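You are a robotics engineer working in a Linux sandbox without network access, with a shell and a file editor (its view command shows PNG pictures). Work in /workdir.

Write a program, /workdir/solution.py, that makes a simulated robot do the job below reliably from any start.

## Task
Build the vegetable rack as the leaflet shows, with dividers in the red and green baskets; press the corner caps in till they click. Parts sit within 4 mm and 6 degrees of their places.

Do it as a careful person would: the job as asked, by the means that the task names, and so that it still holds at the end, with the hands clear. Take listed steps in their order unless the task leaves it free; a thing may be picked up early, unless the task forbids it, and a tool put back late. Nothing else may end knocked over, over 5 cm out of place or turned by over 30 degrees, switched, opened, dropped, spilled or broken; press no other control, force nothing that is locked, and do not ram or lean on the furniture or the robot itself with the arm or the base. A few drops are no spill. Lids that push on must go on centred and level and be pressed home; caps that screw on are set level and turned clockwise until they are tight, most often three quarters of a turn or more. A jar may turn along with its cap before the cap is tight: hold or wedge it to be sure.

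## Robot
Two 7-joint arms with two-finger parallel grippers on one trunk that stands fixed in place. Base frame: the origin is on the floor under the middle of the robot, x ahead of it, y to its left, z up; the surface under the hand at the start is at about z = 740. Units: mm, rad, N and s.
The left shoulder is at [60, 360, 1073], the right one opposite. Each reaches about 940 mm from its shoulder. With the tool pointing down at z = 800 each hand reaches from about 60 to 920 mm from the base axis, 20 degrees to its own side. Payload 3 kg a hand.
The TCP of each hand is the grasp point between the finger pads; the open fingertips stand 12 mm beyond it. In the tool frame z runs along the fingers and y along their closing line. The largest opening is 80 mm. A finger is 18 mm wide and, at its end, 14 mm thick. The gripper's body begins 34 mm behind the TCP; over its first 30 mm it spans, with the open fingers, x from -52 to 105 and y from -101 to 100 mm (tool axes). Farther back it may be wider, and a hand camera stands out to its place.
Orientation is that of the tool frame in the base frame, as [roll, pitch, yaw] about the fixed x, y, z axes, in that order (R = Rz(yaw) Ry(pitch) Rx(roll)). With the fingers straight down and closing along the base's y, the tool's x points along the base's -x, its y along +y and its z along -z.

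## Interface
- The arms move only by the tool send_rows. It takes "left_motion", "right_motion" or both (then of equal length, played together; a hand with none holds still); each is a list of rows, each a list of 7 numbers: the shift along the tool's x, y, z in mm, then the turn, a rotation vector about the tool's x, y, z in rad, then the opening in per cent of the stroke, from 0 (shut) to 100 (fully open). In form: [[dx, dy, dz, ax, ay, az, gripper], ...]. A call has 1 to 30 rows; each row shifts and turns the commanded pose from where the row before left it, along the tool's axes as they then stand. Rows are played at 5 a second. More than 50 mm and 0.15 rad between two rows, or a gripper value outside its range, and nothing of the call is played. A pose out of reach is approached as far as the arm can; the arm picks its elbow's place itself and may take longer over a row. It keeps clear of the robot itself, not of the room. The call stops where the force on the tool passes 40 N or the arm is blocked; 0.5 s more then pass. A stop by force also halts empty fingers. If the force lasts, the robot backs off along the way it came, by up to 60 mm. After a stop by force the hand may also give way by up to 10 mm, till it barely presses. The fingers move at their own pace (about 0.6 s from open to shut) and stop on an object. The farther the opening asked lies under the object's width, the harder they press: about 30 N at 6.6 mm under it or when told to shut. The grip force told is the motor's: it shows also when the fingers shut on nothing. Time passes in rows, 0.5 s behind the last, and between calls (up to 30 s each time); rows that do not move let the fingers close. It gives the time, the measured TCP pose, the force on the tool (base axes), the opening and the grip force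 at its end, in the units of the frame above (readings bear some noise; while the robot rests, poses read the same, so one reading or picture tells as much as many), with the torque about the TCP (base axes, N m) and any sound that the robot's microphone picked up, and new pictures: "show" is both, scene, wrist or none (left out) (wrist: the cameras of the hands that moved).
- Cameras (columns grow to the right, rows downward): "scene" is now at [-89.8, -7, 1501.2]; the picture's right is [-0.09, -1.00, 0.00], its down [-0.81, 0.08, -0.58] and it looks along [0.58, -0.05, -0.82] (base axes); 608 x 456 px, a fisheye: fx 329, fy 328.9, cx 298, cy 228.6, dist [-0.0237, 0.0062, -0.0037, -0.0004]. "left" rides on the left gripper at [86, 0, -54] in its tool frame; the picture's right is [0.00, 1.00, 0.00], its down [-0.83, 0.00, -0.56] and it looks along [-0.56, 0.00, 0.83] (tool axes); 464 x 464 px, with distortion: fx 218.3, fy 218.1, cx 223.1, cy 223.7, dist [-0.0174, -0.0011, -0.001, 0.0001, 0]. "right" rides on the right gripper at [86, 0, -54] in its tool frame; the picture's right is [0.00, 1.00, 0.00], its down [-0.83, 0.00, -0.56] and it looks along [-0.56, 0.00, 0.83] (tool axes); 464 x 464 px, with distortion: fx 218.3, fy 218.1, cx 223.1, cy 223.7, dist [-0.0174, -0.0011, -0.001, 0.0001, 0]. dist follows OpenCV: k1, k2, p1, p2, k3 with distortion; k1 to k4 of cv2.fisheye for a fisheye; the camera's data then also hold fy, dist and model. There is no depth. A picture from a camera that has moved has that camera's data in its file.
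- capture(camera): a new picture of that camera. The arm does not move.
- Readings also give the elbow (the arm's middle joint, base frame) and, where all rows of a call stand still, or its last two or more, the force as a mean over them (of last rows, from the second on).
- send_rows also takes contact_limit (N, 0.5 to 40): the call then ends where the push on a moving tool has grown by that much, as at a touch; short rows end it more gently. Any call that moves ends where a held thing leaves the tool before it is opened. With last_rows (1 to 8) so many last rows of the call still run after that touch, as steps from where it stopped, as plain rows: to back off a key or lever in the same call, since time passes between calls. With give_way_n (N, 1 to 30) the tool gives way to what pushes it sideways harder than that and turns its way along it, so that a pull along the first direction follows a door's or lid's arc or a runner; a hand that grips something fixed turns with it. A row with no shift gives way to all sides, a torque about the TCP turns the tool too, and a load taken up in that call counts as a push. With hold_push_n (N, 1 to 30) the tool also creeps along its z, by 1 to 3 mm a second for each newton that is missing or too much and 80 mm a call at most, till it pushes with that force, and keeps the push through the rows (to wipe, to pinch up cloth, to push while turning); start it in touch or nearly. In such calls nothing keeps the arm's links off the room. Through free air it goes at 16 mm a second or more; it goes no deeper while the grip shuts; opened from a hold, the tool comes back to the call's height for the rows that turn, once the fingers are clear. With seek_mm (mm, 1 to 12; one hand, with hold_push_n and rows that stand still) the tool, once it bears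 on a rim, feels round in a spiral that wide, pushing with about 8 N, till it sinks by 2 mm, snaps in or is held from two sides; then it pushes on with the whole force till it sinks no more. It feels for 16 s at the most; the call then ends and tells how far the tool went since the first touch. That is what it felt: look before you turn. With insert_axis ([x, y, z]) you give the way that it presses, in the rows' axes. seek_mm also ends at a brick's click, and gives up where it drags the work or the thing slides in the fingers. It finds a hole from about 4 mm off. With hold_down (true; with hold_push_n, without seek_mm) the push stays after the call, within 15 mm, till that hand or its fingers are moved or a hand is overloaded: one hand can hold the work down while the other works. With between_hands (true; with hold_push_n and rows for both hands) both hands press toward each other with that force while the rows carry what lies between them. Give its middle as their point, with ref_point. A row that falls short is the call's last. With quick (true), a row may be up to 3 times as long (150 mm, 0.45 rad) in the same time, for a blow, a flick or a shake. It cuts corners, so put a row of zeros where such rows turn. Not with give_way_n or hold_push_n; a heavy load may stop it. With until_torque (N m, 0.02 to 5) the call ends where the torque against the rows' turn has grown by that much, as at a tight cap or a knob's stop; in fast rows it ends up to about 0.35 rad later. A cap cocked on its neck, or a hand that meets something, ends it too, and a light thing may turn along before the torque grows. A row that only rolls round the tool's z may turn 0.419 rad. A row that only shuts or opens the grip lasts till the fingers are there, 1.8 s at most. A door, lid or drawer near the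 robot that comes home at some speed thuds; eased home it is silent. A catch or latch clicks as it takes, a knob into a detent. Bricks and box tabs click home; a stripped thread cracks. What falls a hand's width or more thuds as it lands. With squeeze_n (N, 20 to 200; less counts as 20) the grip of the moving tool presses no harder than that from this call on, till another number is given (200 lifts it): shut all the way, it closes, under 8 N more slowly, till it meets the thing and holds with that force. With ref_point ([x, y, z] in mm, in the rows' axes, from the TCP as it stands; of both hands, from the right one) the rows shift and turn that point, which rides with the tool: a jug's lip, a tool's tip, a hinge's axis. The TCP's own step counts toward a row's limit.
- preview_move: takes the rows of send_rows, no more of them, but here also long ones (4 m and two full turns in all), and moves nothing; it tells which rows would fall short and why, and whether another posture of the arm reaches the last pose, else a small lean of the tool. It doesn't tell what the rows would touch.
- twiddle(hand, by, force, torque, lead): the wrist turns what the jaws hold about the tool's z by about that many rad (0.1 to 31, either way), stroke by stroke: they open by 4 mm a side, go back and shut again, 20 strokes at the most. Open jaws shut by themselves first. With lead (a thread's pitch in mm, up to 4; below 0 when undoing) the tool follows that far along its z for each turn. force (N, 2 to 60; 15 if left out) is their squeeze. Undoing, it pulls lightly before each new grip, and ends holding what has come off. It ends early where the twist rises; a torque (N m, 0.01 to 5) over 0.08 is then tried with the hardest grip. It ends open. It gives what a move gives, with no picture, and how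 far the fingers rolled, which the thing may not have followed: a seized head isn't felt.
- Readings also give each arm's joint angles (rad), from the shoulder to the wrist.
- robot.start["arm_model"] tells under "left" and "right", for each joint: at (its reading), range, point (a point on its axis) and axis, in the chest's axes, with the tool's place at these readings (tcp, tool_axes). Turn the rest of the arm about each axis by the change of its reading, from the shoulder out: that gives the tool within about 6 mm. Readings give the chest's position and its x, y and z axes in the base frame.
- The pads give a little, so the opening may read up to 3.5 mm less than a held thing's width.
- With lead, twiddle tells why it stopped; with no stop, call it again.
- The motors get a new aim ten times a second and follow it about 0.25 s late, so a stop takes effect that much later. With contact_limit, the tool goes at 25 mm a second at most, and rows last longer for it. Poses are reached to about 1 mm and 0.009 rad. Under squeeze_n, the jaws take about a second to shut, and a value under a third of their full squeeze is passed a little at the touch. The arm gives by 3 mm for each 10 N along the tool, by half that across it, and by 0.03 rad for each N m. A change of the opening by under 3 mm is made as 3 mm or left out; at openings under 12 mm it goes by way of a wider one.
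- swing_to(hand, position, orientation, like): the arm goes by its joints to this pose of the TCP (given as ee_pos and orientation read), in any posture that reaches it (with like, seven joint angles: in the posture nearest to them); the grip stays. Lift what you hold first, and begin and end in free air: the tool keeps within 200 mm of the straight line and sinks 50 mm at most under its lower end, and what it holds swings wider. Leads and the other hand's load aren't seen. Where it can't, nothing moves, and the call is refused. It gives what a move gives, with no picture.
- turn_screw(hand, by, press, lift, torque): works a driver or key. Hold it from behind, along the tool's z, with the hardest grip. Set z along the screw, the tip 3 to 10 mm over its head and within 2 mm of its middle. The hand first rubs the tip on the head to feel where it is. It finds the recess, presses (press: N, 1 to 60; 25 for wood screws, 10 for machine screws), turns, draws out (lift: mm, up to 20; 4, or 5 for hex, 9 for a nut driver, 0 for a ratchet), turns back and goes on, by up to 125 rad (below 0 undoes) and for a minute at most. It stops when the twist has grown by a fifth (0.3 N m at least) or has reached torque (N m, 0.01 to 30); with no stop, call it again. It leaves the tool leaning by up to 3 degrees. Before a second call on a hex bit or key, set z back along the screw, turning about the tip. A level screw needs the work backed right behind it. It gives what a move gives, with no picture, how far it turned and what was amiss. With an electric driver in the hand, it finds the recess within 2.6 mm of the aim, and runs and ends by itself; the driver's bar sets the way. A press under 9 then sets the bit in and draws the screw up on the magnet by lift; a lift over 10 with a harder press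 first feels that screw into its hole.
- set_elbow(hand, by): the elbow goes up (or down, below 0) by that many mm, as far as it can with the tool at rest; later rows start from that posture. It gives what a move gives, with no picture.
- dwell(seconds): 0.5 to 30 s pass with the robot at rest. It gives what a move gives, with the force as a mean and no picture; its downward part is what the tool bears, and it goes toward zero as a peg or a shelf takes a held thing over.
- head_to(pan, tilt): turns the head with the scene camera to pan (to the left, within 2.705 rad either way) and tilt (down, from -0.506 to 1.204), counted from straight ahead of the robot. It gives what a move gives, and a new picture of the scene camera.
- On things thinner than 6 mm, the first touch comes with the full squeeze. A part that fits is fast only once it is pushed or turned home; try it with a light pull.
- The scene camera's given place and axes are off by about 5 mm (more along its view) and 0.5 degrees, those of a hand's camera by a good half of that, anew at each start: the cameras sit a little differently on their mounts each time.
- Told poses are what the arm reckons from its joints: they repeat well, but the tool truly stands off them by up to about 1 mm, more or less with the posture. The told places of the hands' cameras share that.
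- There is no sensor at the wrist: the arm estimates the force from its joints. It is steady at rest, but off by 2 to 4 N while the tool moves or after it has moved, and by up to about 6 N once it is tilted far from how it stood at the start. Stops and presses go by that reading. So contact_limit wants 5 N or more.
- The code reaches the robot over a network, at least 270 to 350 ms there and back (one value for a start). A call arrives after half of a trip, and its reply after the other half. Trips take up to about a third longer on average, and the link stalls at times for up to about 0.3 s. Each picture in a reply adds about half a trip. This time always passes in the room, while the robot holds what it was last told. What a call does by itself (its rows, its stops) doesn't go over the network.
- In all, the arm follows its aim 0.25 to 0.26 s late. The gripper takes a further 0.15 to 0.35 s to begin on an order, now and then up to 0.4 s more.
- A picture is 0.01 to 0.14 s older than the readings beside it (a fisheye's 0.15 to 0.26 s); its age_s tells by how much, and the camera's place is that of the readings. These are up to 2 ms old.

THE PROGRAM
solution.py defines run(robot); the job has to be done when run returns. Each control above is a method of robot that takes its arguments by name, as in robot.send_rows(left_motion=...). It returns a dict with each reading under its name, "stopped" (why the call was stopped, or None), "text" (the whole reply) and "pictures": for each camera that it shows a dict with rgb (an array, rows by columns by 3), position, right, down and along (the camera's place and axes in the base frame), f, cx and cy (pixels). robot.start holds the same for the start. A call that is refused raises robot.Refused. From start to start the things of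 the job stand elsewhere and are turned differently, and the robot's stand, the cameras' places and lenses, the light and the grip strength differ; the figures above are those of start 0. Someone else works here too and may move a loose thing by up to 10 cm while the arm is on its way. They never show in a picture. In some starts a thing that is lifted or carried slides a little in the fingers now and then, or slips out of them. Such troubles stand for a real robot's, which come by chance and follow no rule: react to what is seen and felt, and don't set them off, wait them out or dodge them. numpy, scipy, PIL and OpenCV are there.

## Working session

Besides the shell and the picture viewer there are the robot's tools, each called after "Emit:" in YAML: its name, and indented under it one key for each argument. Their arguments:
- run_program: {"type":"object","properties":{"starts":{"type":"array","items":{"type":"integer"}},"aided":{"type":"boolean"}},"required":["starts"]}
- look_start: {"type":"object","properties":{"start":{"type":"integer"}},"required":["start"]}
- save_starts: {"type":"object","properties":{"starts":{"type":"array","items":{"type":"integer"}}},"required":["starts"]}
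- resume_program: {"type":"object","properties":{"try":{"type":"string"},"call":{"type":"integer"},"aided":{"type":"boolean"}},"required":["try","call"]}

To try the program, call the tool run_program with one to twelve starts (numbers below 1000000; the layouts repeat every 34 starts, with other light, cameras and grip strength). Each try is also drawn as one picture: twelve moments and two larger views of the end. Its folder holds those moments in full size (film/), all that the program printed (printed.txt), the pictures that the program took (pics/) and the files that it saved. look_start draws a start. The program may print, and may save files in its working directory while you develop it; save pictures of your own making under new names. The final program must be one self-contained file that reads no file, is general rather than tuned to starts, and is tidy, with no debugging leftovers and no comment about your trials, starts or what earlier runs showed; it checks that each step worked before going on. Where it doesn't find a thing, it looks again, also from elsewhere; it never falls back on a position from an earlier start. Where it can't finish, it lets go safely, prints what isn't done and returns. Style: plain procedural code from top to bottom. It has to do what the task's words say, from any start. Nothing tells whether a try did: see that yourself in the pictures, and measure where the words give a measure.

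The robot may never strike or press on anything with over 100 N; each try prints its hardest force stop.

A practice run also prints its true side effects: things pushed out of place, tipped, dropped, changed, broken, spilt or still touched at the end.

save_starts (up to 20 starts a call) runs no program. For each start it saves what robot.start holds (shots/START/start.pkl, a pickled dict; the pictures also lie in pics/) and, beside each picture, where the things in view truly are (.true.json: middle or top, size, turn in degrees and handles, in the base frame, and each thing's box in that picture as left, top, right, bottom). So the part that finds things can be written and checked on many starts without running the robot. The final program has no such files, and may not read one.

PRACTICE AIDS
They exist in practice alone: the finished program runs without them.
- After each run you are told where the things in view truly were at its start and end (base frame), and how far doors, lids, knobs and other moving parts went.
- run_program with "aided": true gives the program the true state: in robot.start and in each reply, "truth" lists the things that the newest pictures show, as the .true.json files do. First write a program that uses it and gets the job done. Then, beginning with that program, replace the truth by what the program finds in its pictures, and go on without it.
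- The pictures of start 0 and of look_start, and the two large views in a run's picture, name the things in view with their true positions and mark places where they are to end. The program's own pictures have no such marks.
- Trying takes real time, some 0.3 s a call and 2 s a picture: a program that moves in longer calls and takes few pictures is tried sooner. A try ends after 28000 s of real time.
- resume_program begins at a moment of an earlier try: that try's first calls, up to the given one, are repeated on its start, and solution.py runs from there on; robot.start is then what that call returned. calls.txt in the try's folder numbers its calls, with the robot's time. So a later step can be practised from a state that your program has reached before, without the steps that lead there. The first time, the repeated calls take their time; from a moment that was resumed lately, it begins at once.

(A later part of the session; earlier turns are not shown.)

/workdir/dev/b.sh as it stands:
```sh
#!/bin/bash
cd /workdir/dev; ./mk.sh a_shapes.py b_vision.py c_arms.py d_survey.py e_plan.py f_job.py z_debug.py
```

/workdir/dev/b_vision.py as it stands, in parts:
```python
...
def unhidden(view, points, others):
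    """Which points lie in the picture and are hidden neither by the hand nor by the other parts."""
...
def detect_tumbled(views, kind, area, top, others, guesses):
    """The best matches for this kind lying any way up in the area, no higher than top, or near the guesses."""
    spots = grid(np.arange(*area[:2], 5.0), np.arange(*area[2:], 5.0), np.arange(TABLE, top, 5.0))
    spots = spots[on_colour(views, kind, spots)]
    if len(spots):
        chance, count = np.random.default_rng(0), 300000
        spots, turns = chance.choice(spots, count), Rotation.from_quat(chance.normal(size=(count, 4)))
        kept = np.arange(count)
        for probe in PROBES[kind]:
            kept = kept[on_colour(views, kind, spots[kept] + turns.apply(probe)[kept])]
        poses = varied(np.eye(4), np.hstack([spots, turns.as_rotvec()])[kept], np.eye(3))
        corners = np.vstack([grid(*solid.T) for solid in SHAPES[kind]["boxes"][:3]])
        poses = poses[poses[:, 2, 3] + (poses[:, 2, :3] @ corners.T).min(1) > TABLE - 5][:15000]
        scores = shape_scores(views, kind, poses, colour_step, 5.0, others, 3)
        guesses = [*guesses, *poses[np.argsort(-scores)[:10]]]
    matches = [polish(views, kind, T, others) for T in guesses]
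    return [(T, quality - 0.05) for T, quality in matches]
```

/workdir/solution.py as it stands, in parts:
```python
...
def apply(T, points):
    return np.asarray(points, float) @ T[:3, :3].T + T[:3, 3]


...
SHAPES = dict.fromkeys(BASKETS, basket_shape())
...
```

```bash
cd /workdir/dev; cat e_plan.py z_debug.py y_drop.py t36.py t37.py
```

```text
# ---------------------------------------------------------------- choosing a grip

# How high a carried part is kept above things: high enough for it to slide in the jaws, where the arm's reach allows.
HOVERS = (46, 40, 34, 28)

# turns: those that leave the part as it was.  grips: tool poses in its frame, each with a cost.
# opening and width: of the jaws round it and on it.  slant: the most that their line may slope.
# lookout: the height for a last look before gripping.  depth: how far it goes into its seat.
# slips: how far it may come to lie off its grip, along and about the tool's axes; the usual case first.
HANDLING = dict.fromkeys(BASKETS, dict(
    turns=HALF_TURNS, opening=32, width=(1, 6), slant=0.2, lookout=100, depth=18,
    slips=[[8, 2, 8, 0.02, 0.04, 0.015], [8, 2, 28, 0.02, 0.12, 0.015]],
    grips=[(hanging([x, WALL[1], z], yaw, lean), abs(x) / 14 + (z + 24) / 5)
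           for x, z, yaw, lean in grid((-58, -20, 0, 20, 58), (-24, -14), (0, np.pi), span(0.3, 0.075))]
    + [(hanging([WALL[0], y, -18], yaw, lean), 6)
       for y, yaw, lean in grid((-20, 0, 20), (-np.pi / 2, np.pi / 2), span(0.3, 0.075))]))
HANDLING["divider"] = dict(
    turns=HALF_TURNS + [DOWN @ turn for turn in HALF_TURNS], opening=24, width=(1.5, 6), slant=0.2, lookout=64, depth=46,
    slips=[[2, 3, 2, 0.02, 0.03, 0.02], [3, 3, 30, 0.02, 0.03, 0.02], [5, 3, 8, 0.02, 0.12, 0.02]],
    grips=[(hanging([x, 0, z], 0, lean), abs(x) / 8 + (z - 7) / 1.5)
           for x, z, lean in grid(span(25, 25), (7, 12, 19), span(0.45, 0.075))])
HANDLING["post"] = dict(
    turns=SPINS + [DOWN @ spin for spin in SPINS], opening=44, width=(12, 25), slant=0.2, lookout=55, depth=18,
    slips=[[5, 3, 22, 0.02, 0.2, 1e-4]],
    grips=[(hanging(z * Z, 0, lean), (z - 19) / 1.5) for z in (19, 24) for lean in span(0.9, 0.15)]
    + [(hanging(18 * Z, 0, lean) @ pose(-6 * Z), 5) for lean in span(1.5, 0.15) if abs(lean) > 0.5])
HANDLING["cap"] = dict(
    turns=SPINS, opening=37, width=(19, 27), slant=0.2, lookout=35, depth=12,
    slips=[[5, 3, 10, 0.02, 0.25, 1e-4]],
    grips=[(hanging((2 + 10 * np.cos(lean) + 9 * abs(np.sin(lean))) * Z, 0, lean) @ pose(-2 * Z), 0)
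           for lean in span(1.5, 0.15)]
    + [(hanging(5 * Z, 0, side * lean) @ pose(-7 * Z), 10) for side, lean in grid((-1, 1), (1.1, 1.3, 1.55))])

# Grips to pass a part on to the other hand: a flat divider across its edges, an upturned cap by its pin.
# shown: how the part is turned when the hands meet.
PASSING = dict(
    divider=dict(HANDLING["divider"], opening=80, width=(50, 60), slant=1.1, lookout=45, depth=18,
                 slips=[[3, 2, 2, 0.03, 0.03, 0.02]], shown=[np.eye(4)],
                 grips=[(pose([x, 10.5, 0], np.pi / 2 * X) @ pose(turn=np.pi * Z), (x + 50) / 4) for x in (-50, -36)]),
    cap=dict(HANDLING["cap"], opening=34, width=(10, 16), grips=[(pose(-14 * Z), 0)],
             shown=[pose(turn=side * np.pi / 2 * X) for side in (-1, 1)]))

# Places for the shut fingers, behind a part that they are to push along x.
SWEEPING = dict(turns=[np.eye(4)], opening=0, slant=0.2,
                grips=[(hanging([-gap, 0, 1.5 + 9 * abs(np.sin(lean))], yaw, lean) @ pose(-12 * Z), 0)
                       for gap, yaw, lean in grid((15, 21, 32), np.arange(4) * np.pi / 2, span(0.6, 0.15))])


def clearances(heights):
    """For the fingers, the hand and the forearm: the map padded by several margins, and the cost of each's breach."""
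    floored = np.maximum(heights, BOARD)
    return [[(padded(heights, margin), cost) for margin, cost in ((0, np.inf), (4, 2), (7, 1))],
            [(padded(floored, margin), cost) for margin, cost in ((0, np.inf), (3, 20), (9, 2), (18, 1))],
            [(padded(floored, margin), cost) for margin, cost in ((55, np.inf), (68, 2), (80, 1))]]


def grip_costs(cell, hand, how, kind, T, maps, headroom):
    """For a part at T: how awkward each of its turns and grips is for this arm (infinite if impossible)."""
    poses = np.array([T @ turn @ grip for turn in how["turns"] for grip, _ in how["grips"]])
    _, bearing, _, roll, *lean = about_shoulder(hand, poses).T
    tilt = np.hypot(*lean)
    strain = np.maximum(*[abs(stretch(hand, shifted(poses, rise * Z)) - 468) for rise in (0, headroom)])
    costs = (tilt / 0.35) ** 2 + ((roll + 0.4) / 2.2) ** 4 + (np.maximum(strain - 205, 0) / 22) ** 2 + bearing ** 2
    costs[(tilt > 1.6) | (strain > 244) | (abs(roll + 0.8) > 2.7) | (abs(poses[:, 2, 1]) > how["slant"])] = np.inf
    for failed in cell["failed"][hand]:
        apart = np.linalg.norm((poses - failed)[:, :3] * [30, 30, 30, 1], axis=(1, 2))
        costs += 200 / (1 + apart) ** 1.7
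    viable = np.flatnonzero(np.isfinite(costs))
    if len(viable):
        fingers = carried(poses[viable], finger_cloud(how["opening"]))
        if how is not PASSING["divider"]:
            costs[viable[fingers[..., 2].min(1) < min(underside(kind, T), BOARD) + 1]] = np.inf
        clouds = fingers, carried(poses[viable], HAND_CLOUD), forearm_points(hand, poses[viable])
        for points, margins in zip(clouds, maps):
            for heights, cost in margins:
                costs[viable[rise_needed(heights, points) > 0]] += cost
    return costs.reshape(len(how["turns"]), -1)


def seat_pose(seat):
    return seat["base"]["pose"] @ seat["local"]


def spot_seat(T):
    """A place to set a part down at that is no part of the rack."""
    return dict(base=dict(kind=None, pose=T), local=np.eye(4))


def best_plan(cell, parts, seats, liking, how):
    """The least awkward way to bring one of the parts into one of the seats; liking adds to a pair's cost."""
    kind, maps, plans = parts[0]["kind"], clearances(relief(cell)), []
    for hand in [hand for hand in SIDES if hand != cell["waiting"]]:
        picks = [grip_costs(cell, hand, how, kind, part["pose"], maps, how["lookout"]) for part in parts]
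        places = [grip_costs(cell, hand, how, kind, seat_pose(seat), maps, how["depth"] + HOVERS[-1]) for seat in seats]
        for (part, pick), (seat, place) in itertools.product(zip(parts, picks), zip(seats, places)):
            costs = pick.min(0) + place.min(0) + [cost for _, cost in how["grips"]]
            costs += distance(part["pose"], seat_pose(seat)) / 150
            n = costs.argmin()
            taken, placed = how["turns"][pick[:, n].argmin()], how["turns"][place[:, n].argmin()]
            grip = taken @ how["grips"][n][0]
            plans.append(dict(cost=costs[n] + 0.6 * (hand != cell["busy"]) + liking(part, seat), hand=hand, how=how,
                              part=part, seat=seat, grip=grip, held=inverse(grip), turn=placed @ inverse(taken)))
    return min(plans, key=lambda plan: plan["cost"])


def tool_poses(plan):
    """Where the tool takes hold of the part, and where it lets go."""
    return plan["part"]["pose"] @ plan["grip"], seat_pose(plan["seat"]) @ plan["turn"] @ plan["grip"]


def carrying_way(cell, plan, start, goal):
    """Poses that carry the part from start to a place above the tool's goal."""
    aboves = np.array([shifted(goal, (plan["how"]["depth"] + hover) * Z) for hover in HOVERS])
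    n = np.maximum(stretch(plan["hand"], aboves), EASY_STRETCH - 5).argmin()
    return route(cell, plan["hand"], start, aboves[n], plan["part"], shifted(plan["held"], (HOVERS[n] - 22) * Z))


def first_shortfall(cell, plan):
    """The first of the plan's two tool poses that the arm can't get to, or None."""
    hand, (pick, place) = plan["hand"], tool_poses(plan)
    poses = [tool_pose(cell, hand)]
    for way, goal in ((route(cell, hand, poses[0], shifted(pick, plan["how"]["lookout"] * Z)), pick),
                      (carrying_way(cell, plan, pick, place), place)):
        poses += way[1:-2:len(way) // 11 + 1] + way[-2:] + [goal]
        rows = rows_through(poses, 40, step=2000.0, turn=2.0)
        verdict = cell["robot"].preview_move(**{hand + "_motion": rows})["text"]
        if "fall short" in verdict:
            log("PREVIEW", len(rows), verdict)
            return goal
    return None


def no_liking(part, seat):
    return 0


def choose(cell, parts, seats, liking=no_liking, how=None):
    """The best plan that the arm can really follow, or None."""
    for _ in range(12 if parts and seats else 0):
        plan = best_plan(cell, parts, seats, liking, how or HANDLING[parts[0]["kind"]])
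        log("PLAN", plan["part"]["kind"], plan["hand"], round(plan["cost"], 1), plan["part"]["pose"][:3, 3], seat_pose(plan["seat"])[:3, 3], about_shoulder(plan["hand"], np.array(tool_poses(plan)))[:, 3:].ravel(), plan["grip"][:3, 3])
        if not np.isfinite(plan["cost"]):
            break
        make_room(cell, plan["hand"])
        if first_shortfall(cell, plan) is None:
            return plan
        park(cell, plan["hand"])
        shortfall = first_shortfall(cell, plan)
        if shortfall is None:
            return plan
        cell["failed"][plan["hand"]].append(shortfall)
    return None


# ======== development only ========
import pickle as _pickle, time as _time
_LOG = open('log.txt', 'w'); _REC = []
def log(*a): print(*a, file=_LOG, flush=True)
np.set_printoptions(precision=2, suppress=True, linewidth=200)
_TRUTH = [None]
def check(kind, T):
    things = [t for t in _TRUTH[0] or [] if kind in t['name']]
    if not things: return ''
    c = apply(T, [0, 0, -25 if kind in BASKETS else 1.5 if kind == 'cap' else 0])
    t = min(things, key=lambda t: np.linalg.norm(c - t['centre']))
    return f"| err {c - t['centre']} tilt {np.degrees(np.arccos(min(1, abs(T[2, 2])))):.0f}/{t['tilt']}"
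class _Spy:
    def __init__(s, robot): s.r = robot; s.start = robot.start; s.Refused = robot.Refused; s.n = 0; s.last = robot.start
    def __getattr__(s, name):
        def call(**k):
            r = getattr(s.r, name)(**k); s.n += 1
            h = 'left' if 'left_motion' in k else 'right' if 'right_motion' in k else k.get('hand')
            extra = [l[:160] for l in r['text'].split('\n') if not l.startswith(('left_', 'right_', 'time', 'chest', 'head', 'truth', 'left joints', 'right joints', 'pictures'))]
            if 'left_ee_pos' in r: s.last = r
            if name == 'send_rows':
                log(s.n, h[0], len(k[h + '_motion']), k.get('contact_limit', ''), 't', r['time'], r[h + '_ee_pos'], r[h + '_orientation'], 'F', r[h + '_ft_force'], 'w', r[h + '_gripper_width'], 'q', np.array(r[h + '_joint angles']), *extra)
            elif name != 'preview_move': log(s.n, name, k.get('camera', ''), *extra[:2])
            if r.get('pictures'): _TRUTH[0] = r.get('truth')
            for c in r.get('pictures', {}):
                _REC.append(dict(tag='', n=s.n, cam=c, truth=r.get('truth'), **{a: b for a, b in s.last.items() if a.startswith(('left_', 'right_'))}))
                _pickle.dump(_REC, open('rec.pkl', 'wb'))
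            return r
        return call
_run = run
def run(robot):
    t = _time.time()
    try: _run(_Spy(robot))
    finally: log('cpu', _time.process_time(), 'real', _time.time() - t)


# ======== development only: own drops ========
import random as _random
_DROP = dict(rng=None, todo=[], n={})
_KINDS = KINDS_HERE
_insert = insert
def insert(cell, plan):
    D, kind = _DROP, plan["part"]["kind"]
    if D["rng"] is None:
        D["rng"] = _random.Random(str(cell["robot"].start["left_ee_pos"]) + str(cell["robot"].start["pictures"]["scene"]["f"]))
        D["todo"] = [(k, D["rng"].randrange(KIT[k])) for k in _KINDS]
    n = D["n"].get(kind, 0); D["n"][kind] = n + 1
    if (kind, n) in D["todo"] and plan["seat"]["base"]["kind"]:
        hand = plan["hand"]
        rows = rows_through(carrying_way(cell, plan, tool_pose(cell, hand), tool_over(plan, 0)), 0)
        k = D["rng"].randrange(1, max(2, int(0.7 * len(rows))))
        rows = rows[:k + 1]
        for row in rows[-2:]: row[6] = (plan["how"]["opening"] + 8) / 0.8
        cell["opening"][hand] = plan["how"]["opening"] + 8
        play(cell, hand, rows)
        log("NOTE own drop", kind, n, k, tool_pose(cell, hand)[:3, 3])
        set_jaws(cell, hand, 0)
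        if not holds(cell, plan): raise Hitch("own drop")
    return _insert(cell, plan)
from tp import *
import sys,tp
tp.log=lambda *a: print(*[str(x).replace('np.float64','').replace('array','').replace('np.','') for x in a])
def built(cell,nsteps):
    red=parts_of(cell,'red')[0]; P=[red]; base={'red':red}
    for kind,carrier in STEPS[:nsteps]:
        for s in seats_on(base[carrier],kind):
            P.append(dict(kind=kind,pose=seat_pose(s),fitted=True,searched=False)); base[kind]=P[-1]
    cell['parts']=P
def views_at(run,cell,line,n=3):
    R={r['n']:r for r in records(run)}; L=open(run+'/log.txt').read().split('\n')
    ns=[int(l.split()[0]) for l in L[:line] if ' capture ' in l][-n:]
    V=[recview(R[k],cell['mounts'][R[k]['cam']]) for k in ns]
    for v in V: v['top']=max(rims(cell))
    return V
if __name__=='__main__':
  for run,line,n,kind,steps,spot in (('017_start94',450,3,'cap',6,(502,-70)),('017_start111',410,3,'cap',6,(533,-50)),('017_start95',247,3,'post',3,(777,122)),('017_start96',391,6,'divider',5,(518,-56)),('016_start81',450,3,'cap',6,(600,-100))):
    run='/workdir/runs/'+run; cell=load(run); built(cell,steps)
    if kind=='divider': cell['parts'].append(dict(kind=kind,pose=pose([520,-116,1012]),fitted=True))
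    t=time.time(); best_match(cell,views_at(run,cell,line,n),kind,np.array([*spot,752.]),165); print(time.time()-t)
from t36 import *
for run,line,n,kind,steps,spot in (('017_start94',450,3,'cap',6,(502,-70)),('017_start111',410,3,'cap',6,(533,-50)),('017_start96',391,3,'divider',5,(518,-56)),('017_start96',384,3,'divider',5,(518,-56)),('017_start96',344,3,'divider',5,(440,-17)),('017_start90',236,3,'post',1,(463,-70))):
    run='/workdir/runs/'+run; cell=load(run); built(cell,steps)
    if kind=='divider': cell['parts'].append(dict(kind=kind,pose=pose([520,-116,1012]),fitted=True))
    V=views_at(run,cell,line,n); rest=[blanked(v,parts_of(cell,kind)) for v in V]
    t=time.time(); M=detect_tumbled(rest,kind,around(spot,165),max(rims(cell))+130,cell['parts'],())
    print(run[-8:],round(time.time()-t))
    for T,q in sorted(M,key=quality_of)[::-1][:5]: print('  ',round(q,2),T[:3,3].round(),T[2,2].round(2),np.array([unhidden(v,apply(T,SHAPES[kind]['cloud']),cell['parts']).mean() for v in rest]))
```

```bash
cd /workdir/dev; cat f_job.py
```

```text
# ---------------------------------------------------------------- moving one part

NUDGES = ((0, 0), (0, 0), (0, 1.2), (0, -1.2), (1.5, 0), (-1.5, 0), (0, 2.4), (0, -2.4))


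def holds(cell, plan):
    least, most = plan["how"]["width"]
    return cell["opening"][plan["hand"]] == 0 and least < jaw_width(cell, plan["hand"]) < most


def pick_up(cell, plan):
    """Look closely at the part, and take hold of it where it is now."""
    hand, how, part = plan["hand"], plan["how"], plan["part"]
    kind = part["kind"]
    cell["busy"], cell["opening"][hand] = hand, how["opening"]
    travel(cell, hand, shifted(tool_poses(plan)[0], how["lookout"] * Z))
    T, quality = settle([look(cell, hand)], kind, part["pose"], 6, all_but(cell, part))
    log("PRE", kind, round(quality, 2), T[:3, 3] - part["pose"][:3, 3], check(kind, T))
    if quality > SURE:
        part["pose"] = T
    elif quality < 0.3 or not part["searched"]:
        raise Hitch(f"the {NAMES[kind]} wasn't seen where it had been")
    plan["origin"], goal = part["pose"], tool_poses(plan)[0]
    follow(cell, hand, [shifted(goal, (how["lookout"] - 10) * Z), goal], 5.0, contact_limit=9)
    if distance(tool_pose(cell, hand), goal) > 4:
        lift(cell, hand, 5)
        follow(cell, hand, [goal], 5.0, contact_limit=11)
    if distance(tool_pose(cell, hand), goal) < 4:
        set_jaws(cell, hand, 0)
    if not holds(cell, plan):
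        log("NOTE missed", distance(tool_pose(cell, hand), goal), jaw_width(cell, hand))
        cell["failed"][hand].append(goal)
        raise Hitch(f"the {NAMES[kind]} wasn't gripped")


def take_aim(cell, plan):
    """With the part above its seat: measure how it lies in the hand and where the rack stands."""
    part, base, view = plan["part"], plan["seat"]["base"], look(cell, plan["hand"])
    kind, expected = part["kind"], view["tool"] @ plan["held"]
    if not holds(cell, plan):
        raise Hitch(f"the {NAMES[kind]} slipped out")
    usual, *rare = plan["how"]["slips"]
    T, quality = fit([view], kind, expected, usual, (), view["tool"][:3, :3])
    if rare and quality < 0.8:
        slid = max([fit([view], kind, expected, slip, (), view["tool"][:3, :3]) for slip in rare], key=quality_of)
        if slid[1] > max(quality, 0.5) + 0.15:
            T, quality = slid
    log("HELD", kind, round(quality, 2), (inverse(view["tool"]) @ T - plan["held"])[:3, 3], turn_of(inverse(view["tool"]) @ T @ inverse(plan["held"])), check(kind, T))
    part["pose"] = T if quality > LIKELY else expected
    plan["held"] = inverse(view["tool"]) @ part["pose"]
    if base["kind"] in BASKETS and kind not in BASKETS:
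        T, quality = fit([view], base["kind"], base["pose"], [6, 6, 2, 0.008, 0.008, 0.03], all_but(cell, base))
        log("RACK", base["kind"], round(quality, 2), T[:3, 3] - base["pose"][:3, 3], round(heading(T) - heading(base["pose"]), 3), check(base["kind"], T))
        if quality < 0.5:
            raise Hitch("the rack wasn't seen where it had been")
        shift_rack(cell, base, T)


def tool_over(plan, height, nudge=(0, 0)):
    """The tool's pose that has the held part this high above its seat."""
    home = seat_pose(plan["seat"])
    return shifted(home, home[:3, :2] @ nudge + height * Z) @ plan["turn"] @ inverse(plan["held"])


def height_left(cell, plan):
    return (tool_pose(cell, plan["hand"]) @ plan["held"] - seat_pose(plan["seat"]))[2, 3]


def carry(cell, plan):
    follow(cell, plan["hand"], carrying_way(cell, plan, tool_pose(cell, plan["hand"]), tool_over(plan, 0)))


def insert(cell, plan):
    """Carry the held part to its seat and push it home."""
    hand, part, depth = plan["hand"], plan["part"], plan["how"]["depth"]
    carry(cell, plan)
    for nudge in NUDGES:
        aim = tool_over(plan, 0)
        take_aim(cell, plan)
        if distance(aim, tool_over(plan, 0)) > 5:
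            follow(cell, hand, [tool_over(plan, depth + 16)])
            take_aim(cell, plan)
        follow(cell, hand, [tool_over(plan, depth + 12, nudge)], 15.0)
        touched = follow(cell, hand, [tool_over(plan, -9, nudge)], 4.0, contact_limit=8)
        left = height_left(cell, plan)
        log("DOWN", part["kind"], nudge, touched, left.round(1))
        if left < depth - 7 and (touched or left > -7):
            if plan["seat"]["base"]["kind"] and (left > 2.5 or part["kind"] == "cap"):
                lift(cell, hand, -max(left, 0) - 9, 3.0, contact_limit=18)
                log("PUSH", height_left(cell, plan).round(1), cell["clicks"])
            part["pose"] = seat_pose(plan["seat"]) @ plan["turn"]
            return
        lift(cell, hand, depth + 16 - left)
    raise Hitch(f"the {NAMES[part['kind']]} won't go in")


def let_go(cell, plan):
    set_jaws(cell, plan["hand"], plan["how"]["opening"])
    lift(cell, plan["hand"], 50)


def press_cap(cell, hand, cap):
    """Press a cap with the tips of the shut fingers until it clicks."""
    clicks, above = cell["clicks"], tool_pose(cell, hand)
    set_jaws(cell, hand, 0)
    follow(cell, hand, [shifted(above, cap["pose"][:3, 3] + 28 * Z - apply(above, 10 * Z))])
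    for force in (20, 32):
        if cell["clicks"] == clicks:
            lift(cell, hand, -27, 3.0, contact_limit=force)
            lift(cell, hand, 12)
    follow(cell, hand, [above])
    log("NOTE pressed", cell["clicks"] - clicks)


def look_across(cell, hand, T):
    """A picture of an upright divider's face."""
    poses = np.array([hanging(T[:3, 3] + 75 * Z, heading(T) + side * np.pi / 2) for side in (-1, 1)])
    return look_from(cell, hand, poses[abs(about_shoulder(hand, poses)[:, 3] + 0.4).argmin()], T[:3, 3])


def sits_home(cell, views, part):
    T, agreement = fit(views, part["kind"], part["pose"], [3, 3, 8, 0.03, 0.03, 0.02], all_but(cell, part))
    off = inverse(part["pose"]) @ T
    log("HOME", part["kind"], round(agreement, 2), off[:3, 3], turn_of(off), check(part["kind"], T))
    return agreement > 0.5 and abs(off[2, 3]) < 3.5 and np.hypot(*off[:2, 3]) < 6 and off[2, 2] > np.cos(0.08)


def deliver(cell, plan):
    """Put the held part in its seat, let go, and see that a part of the rack sits as it should."""
    hand, part, seat, clicks = plan["hand"], plan["part"], plan["seat"], cell["clicks"]
    insert(cell, plan)
    let_go(cell, plan)
    if seat["base"]["kind"]:
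        if part["kind"] == "cap" and cell["clicks"] == clicks:
            press_cap(cell, hand, part)
        view = look_across(cell, hand, part["pose"]) if part["kind"] == "divider" else look(cell, hand)
        if not (sits_home(cell, [view], part) or sits_home(cell, views_round(cell, part["pose"][:3, 3] - 20 * Z), part)):
            raise Hitch(f"the {NAMES[part['kind']]} doesn't sit in its place")
        part["fitted"] = seat["filled"] = True


def find_again(cell, part, spot):
    """Find the rack and a part that has got away. As that may stand anywhere, the arms keep higher meanwhile."""
    cell["parts"], cell["allowance"] = all_but(cell, part), 70
    persist(find_rack, cell)
    persist(search, cell, part["kind"], [spot])
    cell["allowance"] = 0


def recover(cell, plan):
    """After a hitch: set down what the hand still holds, and find the rack and the part anew."""
    hand, part = plan["hand"], plan["part"]
    spot = part["pose"][:3, 3]
    if holds(cell, plan):
        cell["failed"][hand].append(tool_poses(plan)[1])
        spot = plan["origin"][:3, 3]
        try:
            insert(cell, dict(plan, seat=spot_seat(plan["origin"]), turn=np.eye(4)))
        except Hitch:
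            if holds(cell, plan):
                lift(cell, hand, TABLE - tool_pose(cell, hand)[2, 3], 5.0, contact_limit=8)
    if cell["opening"][hand] == 0:
        spot = (tool_pose(cell, hand) @ plan["held"])[:3, 3]
    with contextlib.suppress(Hitch):
        let_go(cell, plan)
    find_again(cell, part, spot)


def transfer(cell, parts, seats, liking=no_liking):
    """Bring one of the parts into one of the seats. Returns whether there was a way to."""
    plan = choose(cell, parts, seats, liking)
    if plan:
        try:
            pick_up(cell, plan)
            deliver(cell, plan)
        except Hitch as hitch:
            log("HITCH", hitch)
            recover(cell, plan)
            raise
    return bool(plan)


def persist(action, *arguments):
    """Do the action, beginning again after each hitch."""
    for _ in range(7):
        try:
            return action(*arguments)
        except Hitch as hitch:
            print(f"Trying again, as {hitch}.")
    raise Failure("a step keeps going wrong")


# ---------------------------------------------------------------- parts that lie awkwardly

def stands(cell, kind):
    """Seats in the holders that stand empty; a cap fits into the ring of a post."""
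    shape = "divider" if kind == "divider" else "post"
    heights, outline = padded(relief(cell), 0), box_points(HOLDERS[shape], 4.0)
    poses = [holder["pose"] for holder in cell["holders"] if holder["kind"] == shape
             and heights[map_cells(apply(holder["pose"], outline))].max() < HOLDER_TOP + 3]
    return [spot_seat(pose([*T[:2, 3], RING_TOP]) if kind == "cap" else T) for T in poses]


def rate_stops(cell, kind, stops, seats):
    """Note at each place to set a part down at how awkward the way on from there to a seat is."""
    for stop in stops:
        onward = best_plan(cell, [dict(kind=kind, pose=seat_pose(stop))], seats, no_liking, HANDLING[kind])
        stop["onward"] = 10 + min(onward["cost"], 60)
    return stops


def way_on(part, seat):
    return seat.get("onward", 0)


def regrip(cell, parts, seats):
    """Stand a post or cap in a ring, so that another grip gets it to a seat."""
    kind = parts[0]["kind"]
    return transfer(cell, parts, rate_stops(cell, kind, stands(cell, kind), seats), way_on)


def hand_over(cell, parts, seats):
    """Pick up a flat divider or an upturned cap, and pass it to the other hand, which takes it to a seat."""
    kind, middle = parts[0]["kind"], parts_of(cell, "red")[0]["pose"][1, 3]
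    meetings = [spot_seat(pose([x, middle, z], yaw * Z) @ shown)
                for x, z, yaw in grid((420, 500), (1020, 1180), span(0.4, 0.4)) for shown in PASSING[kind]["shown"]]
    plan = giving = choose(cell, parts, meetings, how=PASSING[kind])
    if not giving:
        return False
    giver, part, stops = giving["hand"], giving["part"], rate_stops(cell, kind, stands(cell, kind), seats)
    try:
        pick_up(cell, giving)
        carry(cell, giving)
        follow(cell, giver, [tool_over(giving, 0)])
        part["pose"], cell["waiting"] = tool_pose(cell, giver) @ giving["held"], giver
        taking = choose(cell, [part], seats + stops, way_on)
        if not taking:
            raise Hitch(f"the other hand can't take the {kind}")
        pick_up(cell, taking)
        plan = taking
        set_jaws(cell, giver, giving["how"]["opening"])
        follow(cell, giver, [tool_pose(cell, giver) @ pose(-110 * Z)])
        cell["waiting"], plan["origin"] = None, seat_pose([*stops, plan["seat"]][0])
        park(cell, giver)
        deliver(cell, plan)
    except Hitch as hitch:
        log("HITCH", hitch)
        if cell["waiting"] and plan is giving:
            set_jaws(cell, other_hand(giver), 40)
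            park(cell, other_hand(giver))
        cell["waiting"] = None
        recover(cell, plan)
        raise
    return True


def sweep(cell, parts, seats):
    """Push a part that no grip gets at into the open, with the shut fingers."""
    part, rack = parts[0], parts_of(cell, "red")[0]["pose"][:2, 3]
    kind, middle, rest = part["kind"], part["pose"][:3, 3], relief(cell, part)
    cloud, maps, options = apply(part["pose"], SHAPES[kind]["cloud"]), clearances(relief(cell)), []
    for spin, hand in itertools.product(SPINS, SIDES):
        way = spin[:3, 0]
        rear = shifted(spin, [*(middle + way * ((cloud - middle) @ way).min())[:2], cloud[:, 2].min()])
        end = (middle + 70 * way)[:2] - rack
        costs = grip_costs(cell, hand, SWEEPING, kind, rear, maps, 0)[0]
        costs += np.maximum(abs(end + [75, 0]) - [135, 360], 0).sum() / 2 - min(np.linalg.norm(end / [1, 1.2]), 240) / 4
        if rise_needed(rest, cloud + np.arange(10, 80, 10)[:, None, None] * way).max() < 4:
            options += [(cost, hand, way, rear @ grip) for cost, (grip, _) in zip(costs, SWEEPING["grips"])]
    fingers, body = padded(rest, 0), padded(np.maximum(rest, BOARD), 3)
    for cost, hand, way, start in sorted(options, key=lambda option: option[0]):
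        path = np.array([shifted(start, gone * way) for gone in range(0, 101, 20)])
        if np.isfinite(cost) and max(rise_needed(fingers, carried(path, finger_cloud(0))).max(),
                                     rise_needed(body, carried(path, HAND_CLOUD)).max()) < 0:
            log("NOTE sweep", hand, round(cost, 1), way, start[:3, 3], start[:3, 2])
            make_room(cell, hand)
            cell["opening"][hand] = 0
            travel(cell, hand, shifted(start, 35 * Z))
            with contextlib.suppress(Hitch):
                if not follow(cell, hand, [start], 5.0, contact_limit=9):
                    follow(cell, hand, [path[-1]], 5.0, contact_limit=9)
                lift(cell, hand, 50)
            find_again(cell, part, middle + 70 * way)
            return True
    return False


def pick_cost(cell, cap, maps):
    return min(grip_costs(cell, hand, HANDLING["cap"], "cap", cap["pose"], maps, 35).min() for hand in SIDES)


def boxed_in(cell):
    """The caps that the finished rack would make hard to get at, and those of them that can be taken now."""
    heights = cell["fixtures"].copy()
    tower = box_points(box(-116, 116, -71, 71, 0, RACK_TOP - RED_RIM), 3.0)
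    add_to_map(heights, apply(parts_of(cell, "red")[0]["pose"], tower))
    built, bare, now = clearances(heights), clearances(cell["fixtures"]), clearances(relief(cell))
    caps = [cap for cap in loose(cell, "cap") if pick_cost(cell, cap, built) > pick_cost(cell, cap, bare) + 2]
    return caps, [cap for cap in caps if pick_cost(cell, cap, now) < 8]


def make_way(cell):
    """Move a cap that the rack would box in to the farthest empty ring."""
    rack = parts_of(cell, "red")[0]["pose"]
    rings = [ring for ring in stands(cell, "cap") if distance(seat_pose(ring), rack) > 240]
    transfer(cell, boxed_in(cell)[1], rings, lambda cap, ring: -distance(seat_pose(ring), rack) / 15)


# ---------------------------------------------------------------- the leaflet's steps

STEPS = (("divider", "red"), ("post", "red"), ("yellow", "red"), ("post", "yellow"),
         ("green", "yellow"), ("divider", "green"), ("cap", "green"))


def seats_on(basket, kind):
    if kind in BASKETS:
        places = [pose((POST_BODY + BASKET_HEIGHT) * Z)]
    elif kind == "divider":
        places = [pose([x, 0, DIVIDER_HALF[2] - BASKET_FLOOR], np.pi / 2 * Z) for x in SLOTS]
    else:
        places = [pose([x, y, POST_BODY / 2 if kind == "post" else 0]) for x, y in SOCKETS]
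    return [dict(base=basket, local=place, filled=False) for place in places]


def loose(cell, kind):
    return [part for part in parts_of(cell, kind) if not part["fitted"]]


def fit_one(cell, kind, seats, caps_matter):
    """Fill one of the seats, with a part that has strayed if there is one.

    While caps matter, posts are taken and set so that a cap that would be boxed in can be moved away.
    """
    caps, free = boxed_in(cell) if caps_matter else ([], [])

    def liking(part, seat):
        to_part, to_seat = (min([distance(T, cap["pose"]) for cap in caps], default=0)
                            for T in (part["pose"], seat_pose(seat)))
        return ((-distance(part["pose"], seat["base"]["pose"]) if free else to_part) - to_seat) / 15

    ways = [regrip] * (kind in ("post", "cap")) + [hand_over] * (kind in PASSING) + [sweep]
    for parts in ([part for part in loose(cell, kind) if part["searched"]], loose(cell, kind)):
        if parts and (transfer(cell, parts, seats, liking) or any(way(cell, parts, seats) for way in ways)):
            if not any(seat["filled"] for seat in seats):
                raise Hitch(f"the {NAMES[kind]} needs a new grip")
            return
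    raise Failure(f"no grip gets a {NAMES[kind]} to its place")


def do_step(cell, kind, carrier):
    seats, caps_matter = seats_on(parts_of(cell, carrier)[0], kind), (kind, carrier) == ("post", "red")
    while seats:
        persist(fit_one, cell, kind, seats, caps_matter)
        seats = [seat for seat in seats if not seat["filled"]]
        if caps_matter:
            persist(make_way, cell)


def run(robot):
    cell = dict(robot=robot, reading=robot.start, parts=[], holders=[], clicks=0, busy=None, waiting=None, allowance=0,
                fixtures=np.full(MAP_SIZE, 1020, np.float32), opening=dict.fromkeys(SIDES, 80),
                mounts=dict.fromkeys(SIDES, np.eye(4)), failed={hand: [] for hand in SIDES})
    steps = list(STEPS)
    try:
        persist(survey, cell)
        _pickle.dump({k: v for k, v in cell.items() if k in ("mounts", "parts", "holders")} | dict(fixtures=cell["fixtures"].astype(np.int16)), open("survey.pkl", "wb"))
        while steps:
            do_step(cell, *steps[0])
            steps.pop(0)
        print(f"The rack is built; {cell['clicks']} clicks were heard.")
    except (Failure, robot.Refused) as trouble:
        left_over = ", ".join(f"{NAMES[kind]}{'s' * (kind not in BASKETS)} on the {NAMES[carrier]}"
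                              for kind, carrier in steps)
        print(f"Stopped, as {trouble}. Not done: {left_over}.")
    for hand in SIDES:
        try:
            park(cell, hand)
        except (Hitch, robot.Refused) as trouble:
            print(f"The {hand} arm isn't parked, as {trouble}.")
```

```bash
cd /workdir/dev; cat ed.py; python3 - <<'E'
from ed import *
s=open('b_vision.py').read()
old='''    matches = [polish(views, kind, T, others) for T in guesses]
    return [(T, quality - 0.05) for T, quality in matches]'''
new='''    matches = []
    for T, quality in (polish(views, kind, guess, others) for guess in guesses):
        in_sight = max(unhidden(view, apply(T, SHAPES[kind]["cloud"]), others).mean() for view in views)
        matches.append((T, quality - 0.05 - max(0.7 - in_sight, 0)))
    return matches'''
assert old in s
open('b_vision.py','w').write(s.replace(old,new))
E
./b.sh; python3 -c "import ast;ast.parse(open('/workdir/solution.py').read())"; timeout 500 python3 t37.py; nproc
```

```text
def sub(f,a,b,n=1):
    s=open(f).read(); assert s.count(a)>=1,(f,a); open(f,'w').write(s.replace(a,b) if n==0 else s.replace(a,b,n))
def between(f,a,b,new):
    s=open(f).read(); i=s.index(a); j=s.index(b,i) if b else len(s); open(f,'w').write(s[:i]+new+s[j:])
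built
_start94 5
   0.67 [ 574. -183. 1036.] -0.14 [0.73 0.68 0.65]
   0.66 [ 574. -182. 1036.] -0.12 [0.74 0.68 0.65]
   0.66 [ 583. -187. 1036.] -0.1 [0.71 0.68 0.42]
   0.64 [ 585. -185. 1035.] -0.04 [0.7  0.68 0.41]
   0.62 [ 584. -187. 1036.] -0.04 [0.7  0.67 0.39]
start111 7
   0.58 [530. -10. 995.] -0.83 [0.75 0.71 0.06]
   0.58 [535.  -6. 995.] -0.8 [0.66 0.61 0.12]
   0.57 [529. -11. 994.] -0.43 [0.73 0.68 0.01]
   0.53 [536.  -9. 992.] 0.4 [0.71 0.67 0.05]
   0.52 [535. -10. 994.] 0.79 [0.74 0.72 0.11]
_start96 9
   0.61 [512. -47. 990.] 0.73 [0.42 0.48 0.5 ]
   0.53 [ 520.  -61. 1014.] 0.02 [0.87 0.94 0.97]
   0.42 [ 542.  -80. 1010.] 0.41 [0.45 0.69 0.61]
   0.36 [ 526.  -33. 1009.] 0.6 [0.72 0.75 0.75]
   0.34 [543. -51. 991.] -0.09 [0.56 0.56 0.57]
_start96 7
   0.89 [ 518.  -56. 1008.] -0.0 [0.87 0.95 0.42]
   0.89 [ 518.  -56. 1008.] -0.0 [0.87 0.95 0.42]
   0.52 [ 518.  -62. 1015.] -0.02 [0.79 0.97 0.45]
   0.44 [ 516.  -47. 1004.] -0.71 [0.61 0.71 0.43]
   0.39 [529. -47. 990.] 0.8 [0.5  0.55 0.33]
_start96 5
   0.87 [ 519.  -56. 1008.] -0.0 [0.   0.27 0.93]
   0.59 [ 510.  -56. 1011.] 0.0 [0.   0.33 0.96]
   0.52 [ 518.  -51. 1000.] 0.17 [0.   0.3  0.75]
   0.42 [518. -41. 995.] 0.17 [0.   0.31 0.63]
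   0.4 [515. -44. 997.] 0.2 [0.   0.31 0.65]
_start90 3
   0.83 [518. -66. 775.] 0.02 [0.52 0.65 0.88]
   0.82 [518. -66. 775.] 0.03 [0.54 0.64 0.86]
   0.82 [ 581. -181.  840.] -1.0 [0.71 0.71 0.32]
   0.8 [ 581. -181.  840.] 1.0 [0.7  0.7  0.33]
   0.75 [ 387. -230.  801.] -1.0 [0.91 0.99 0.98]
2
```

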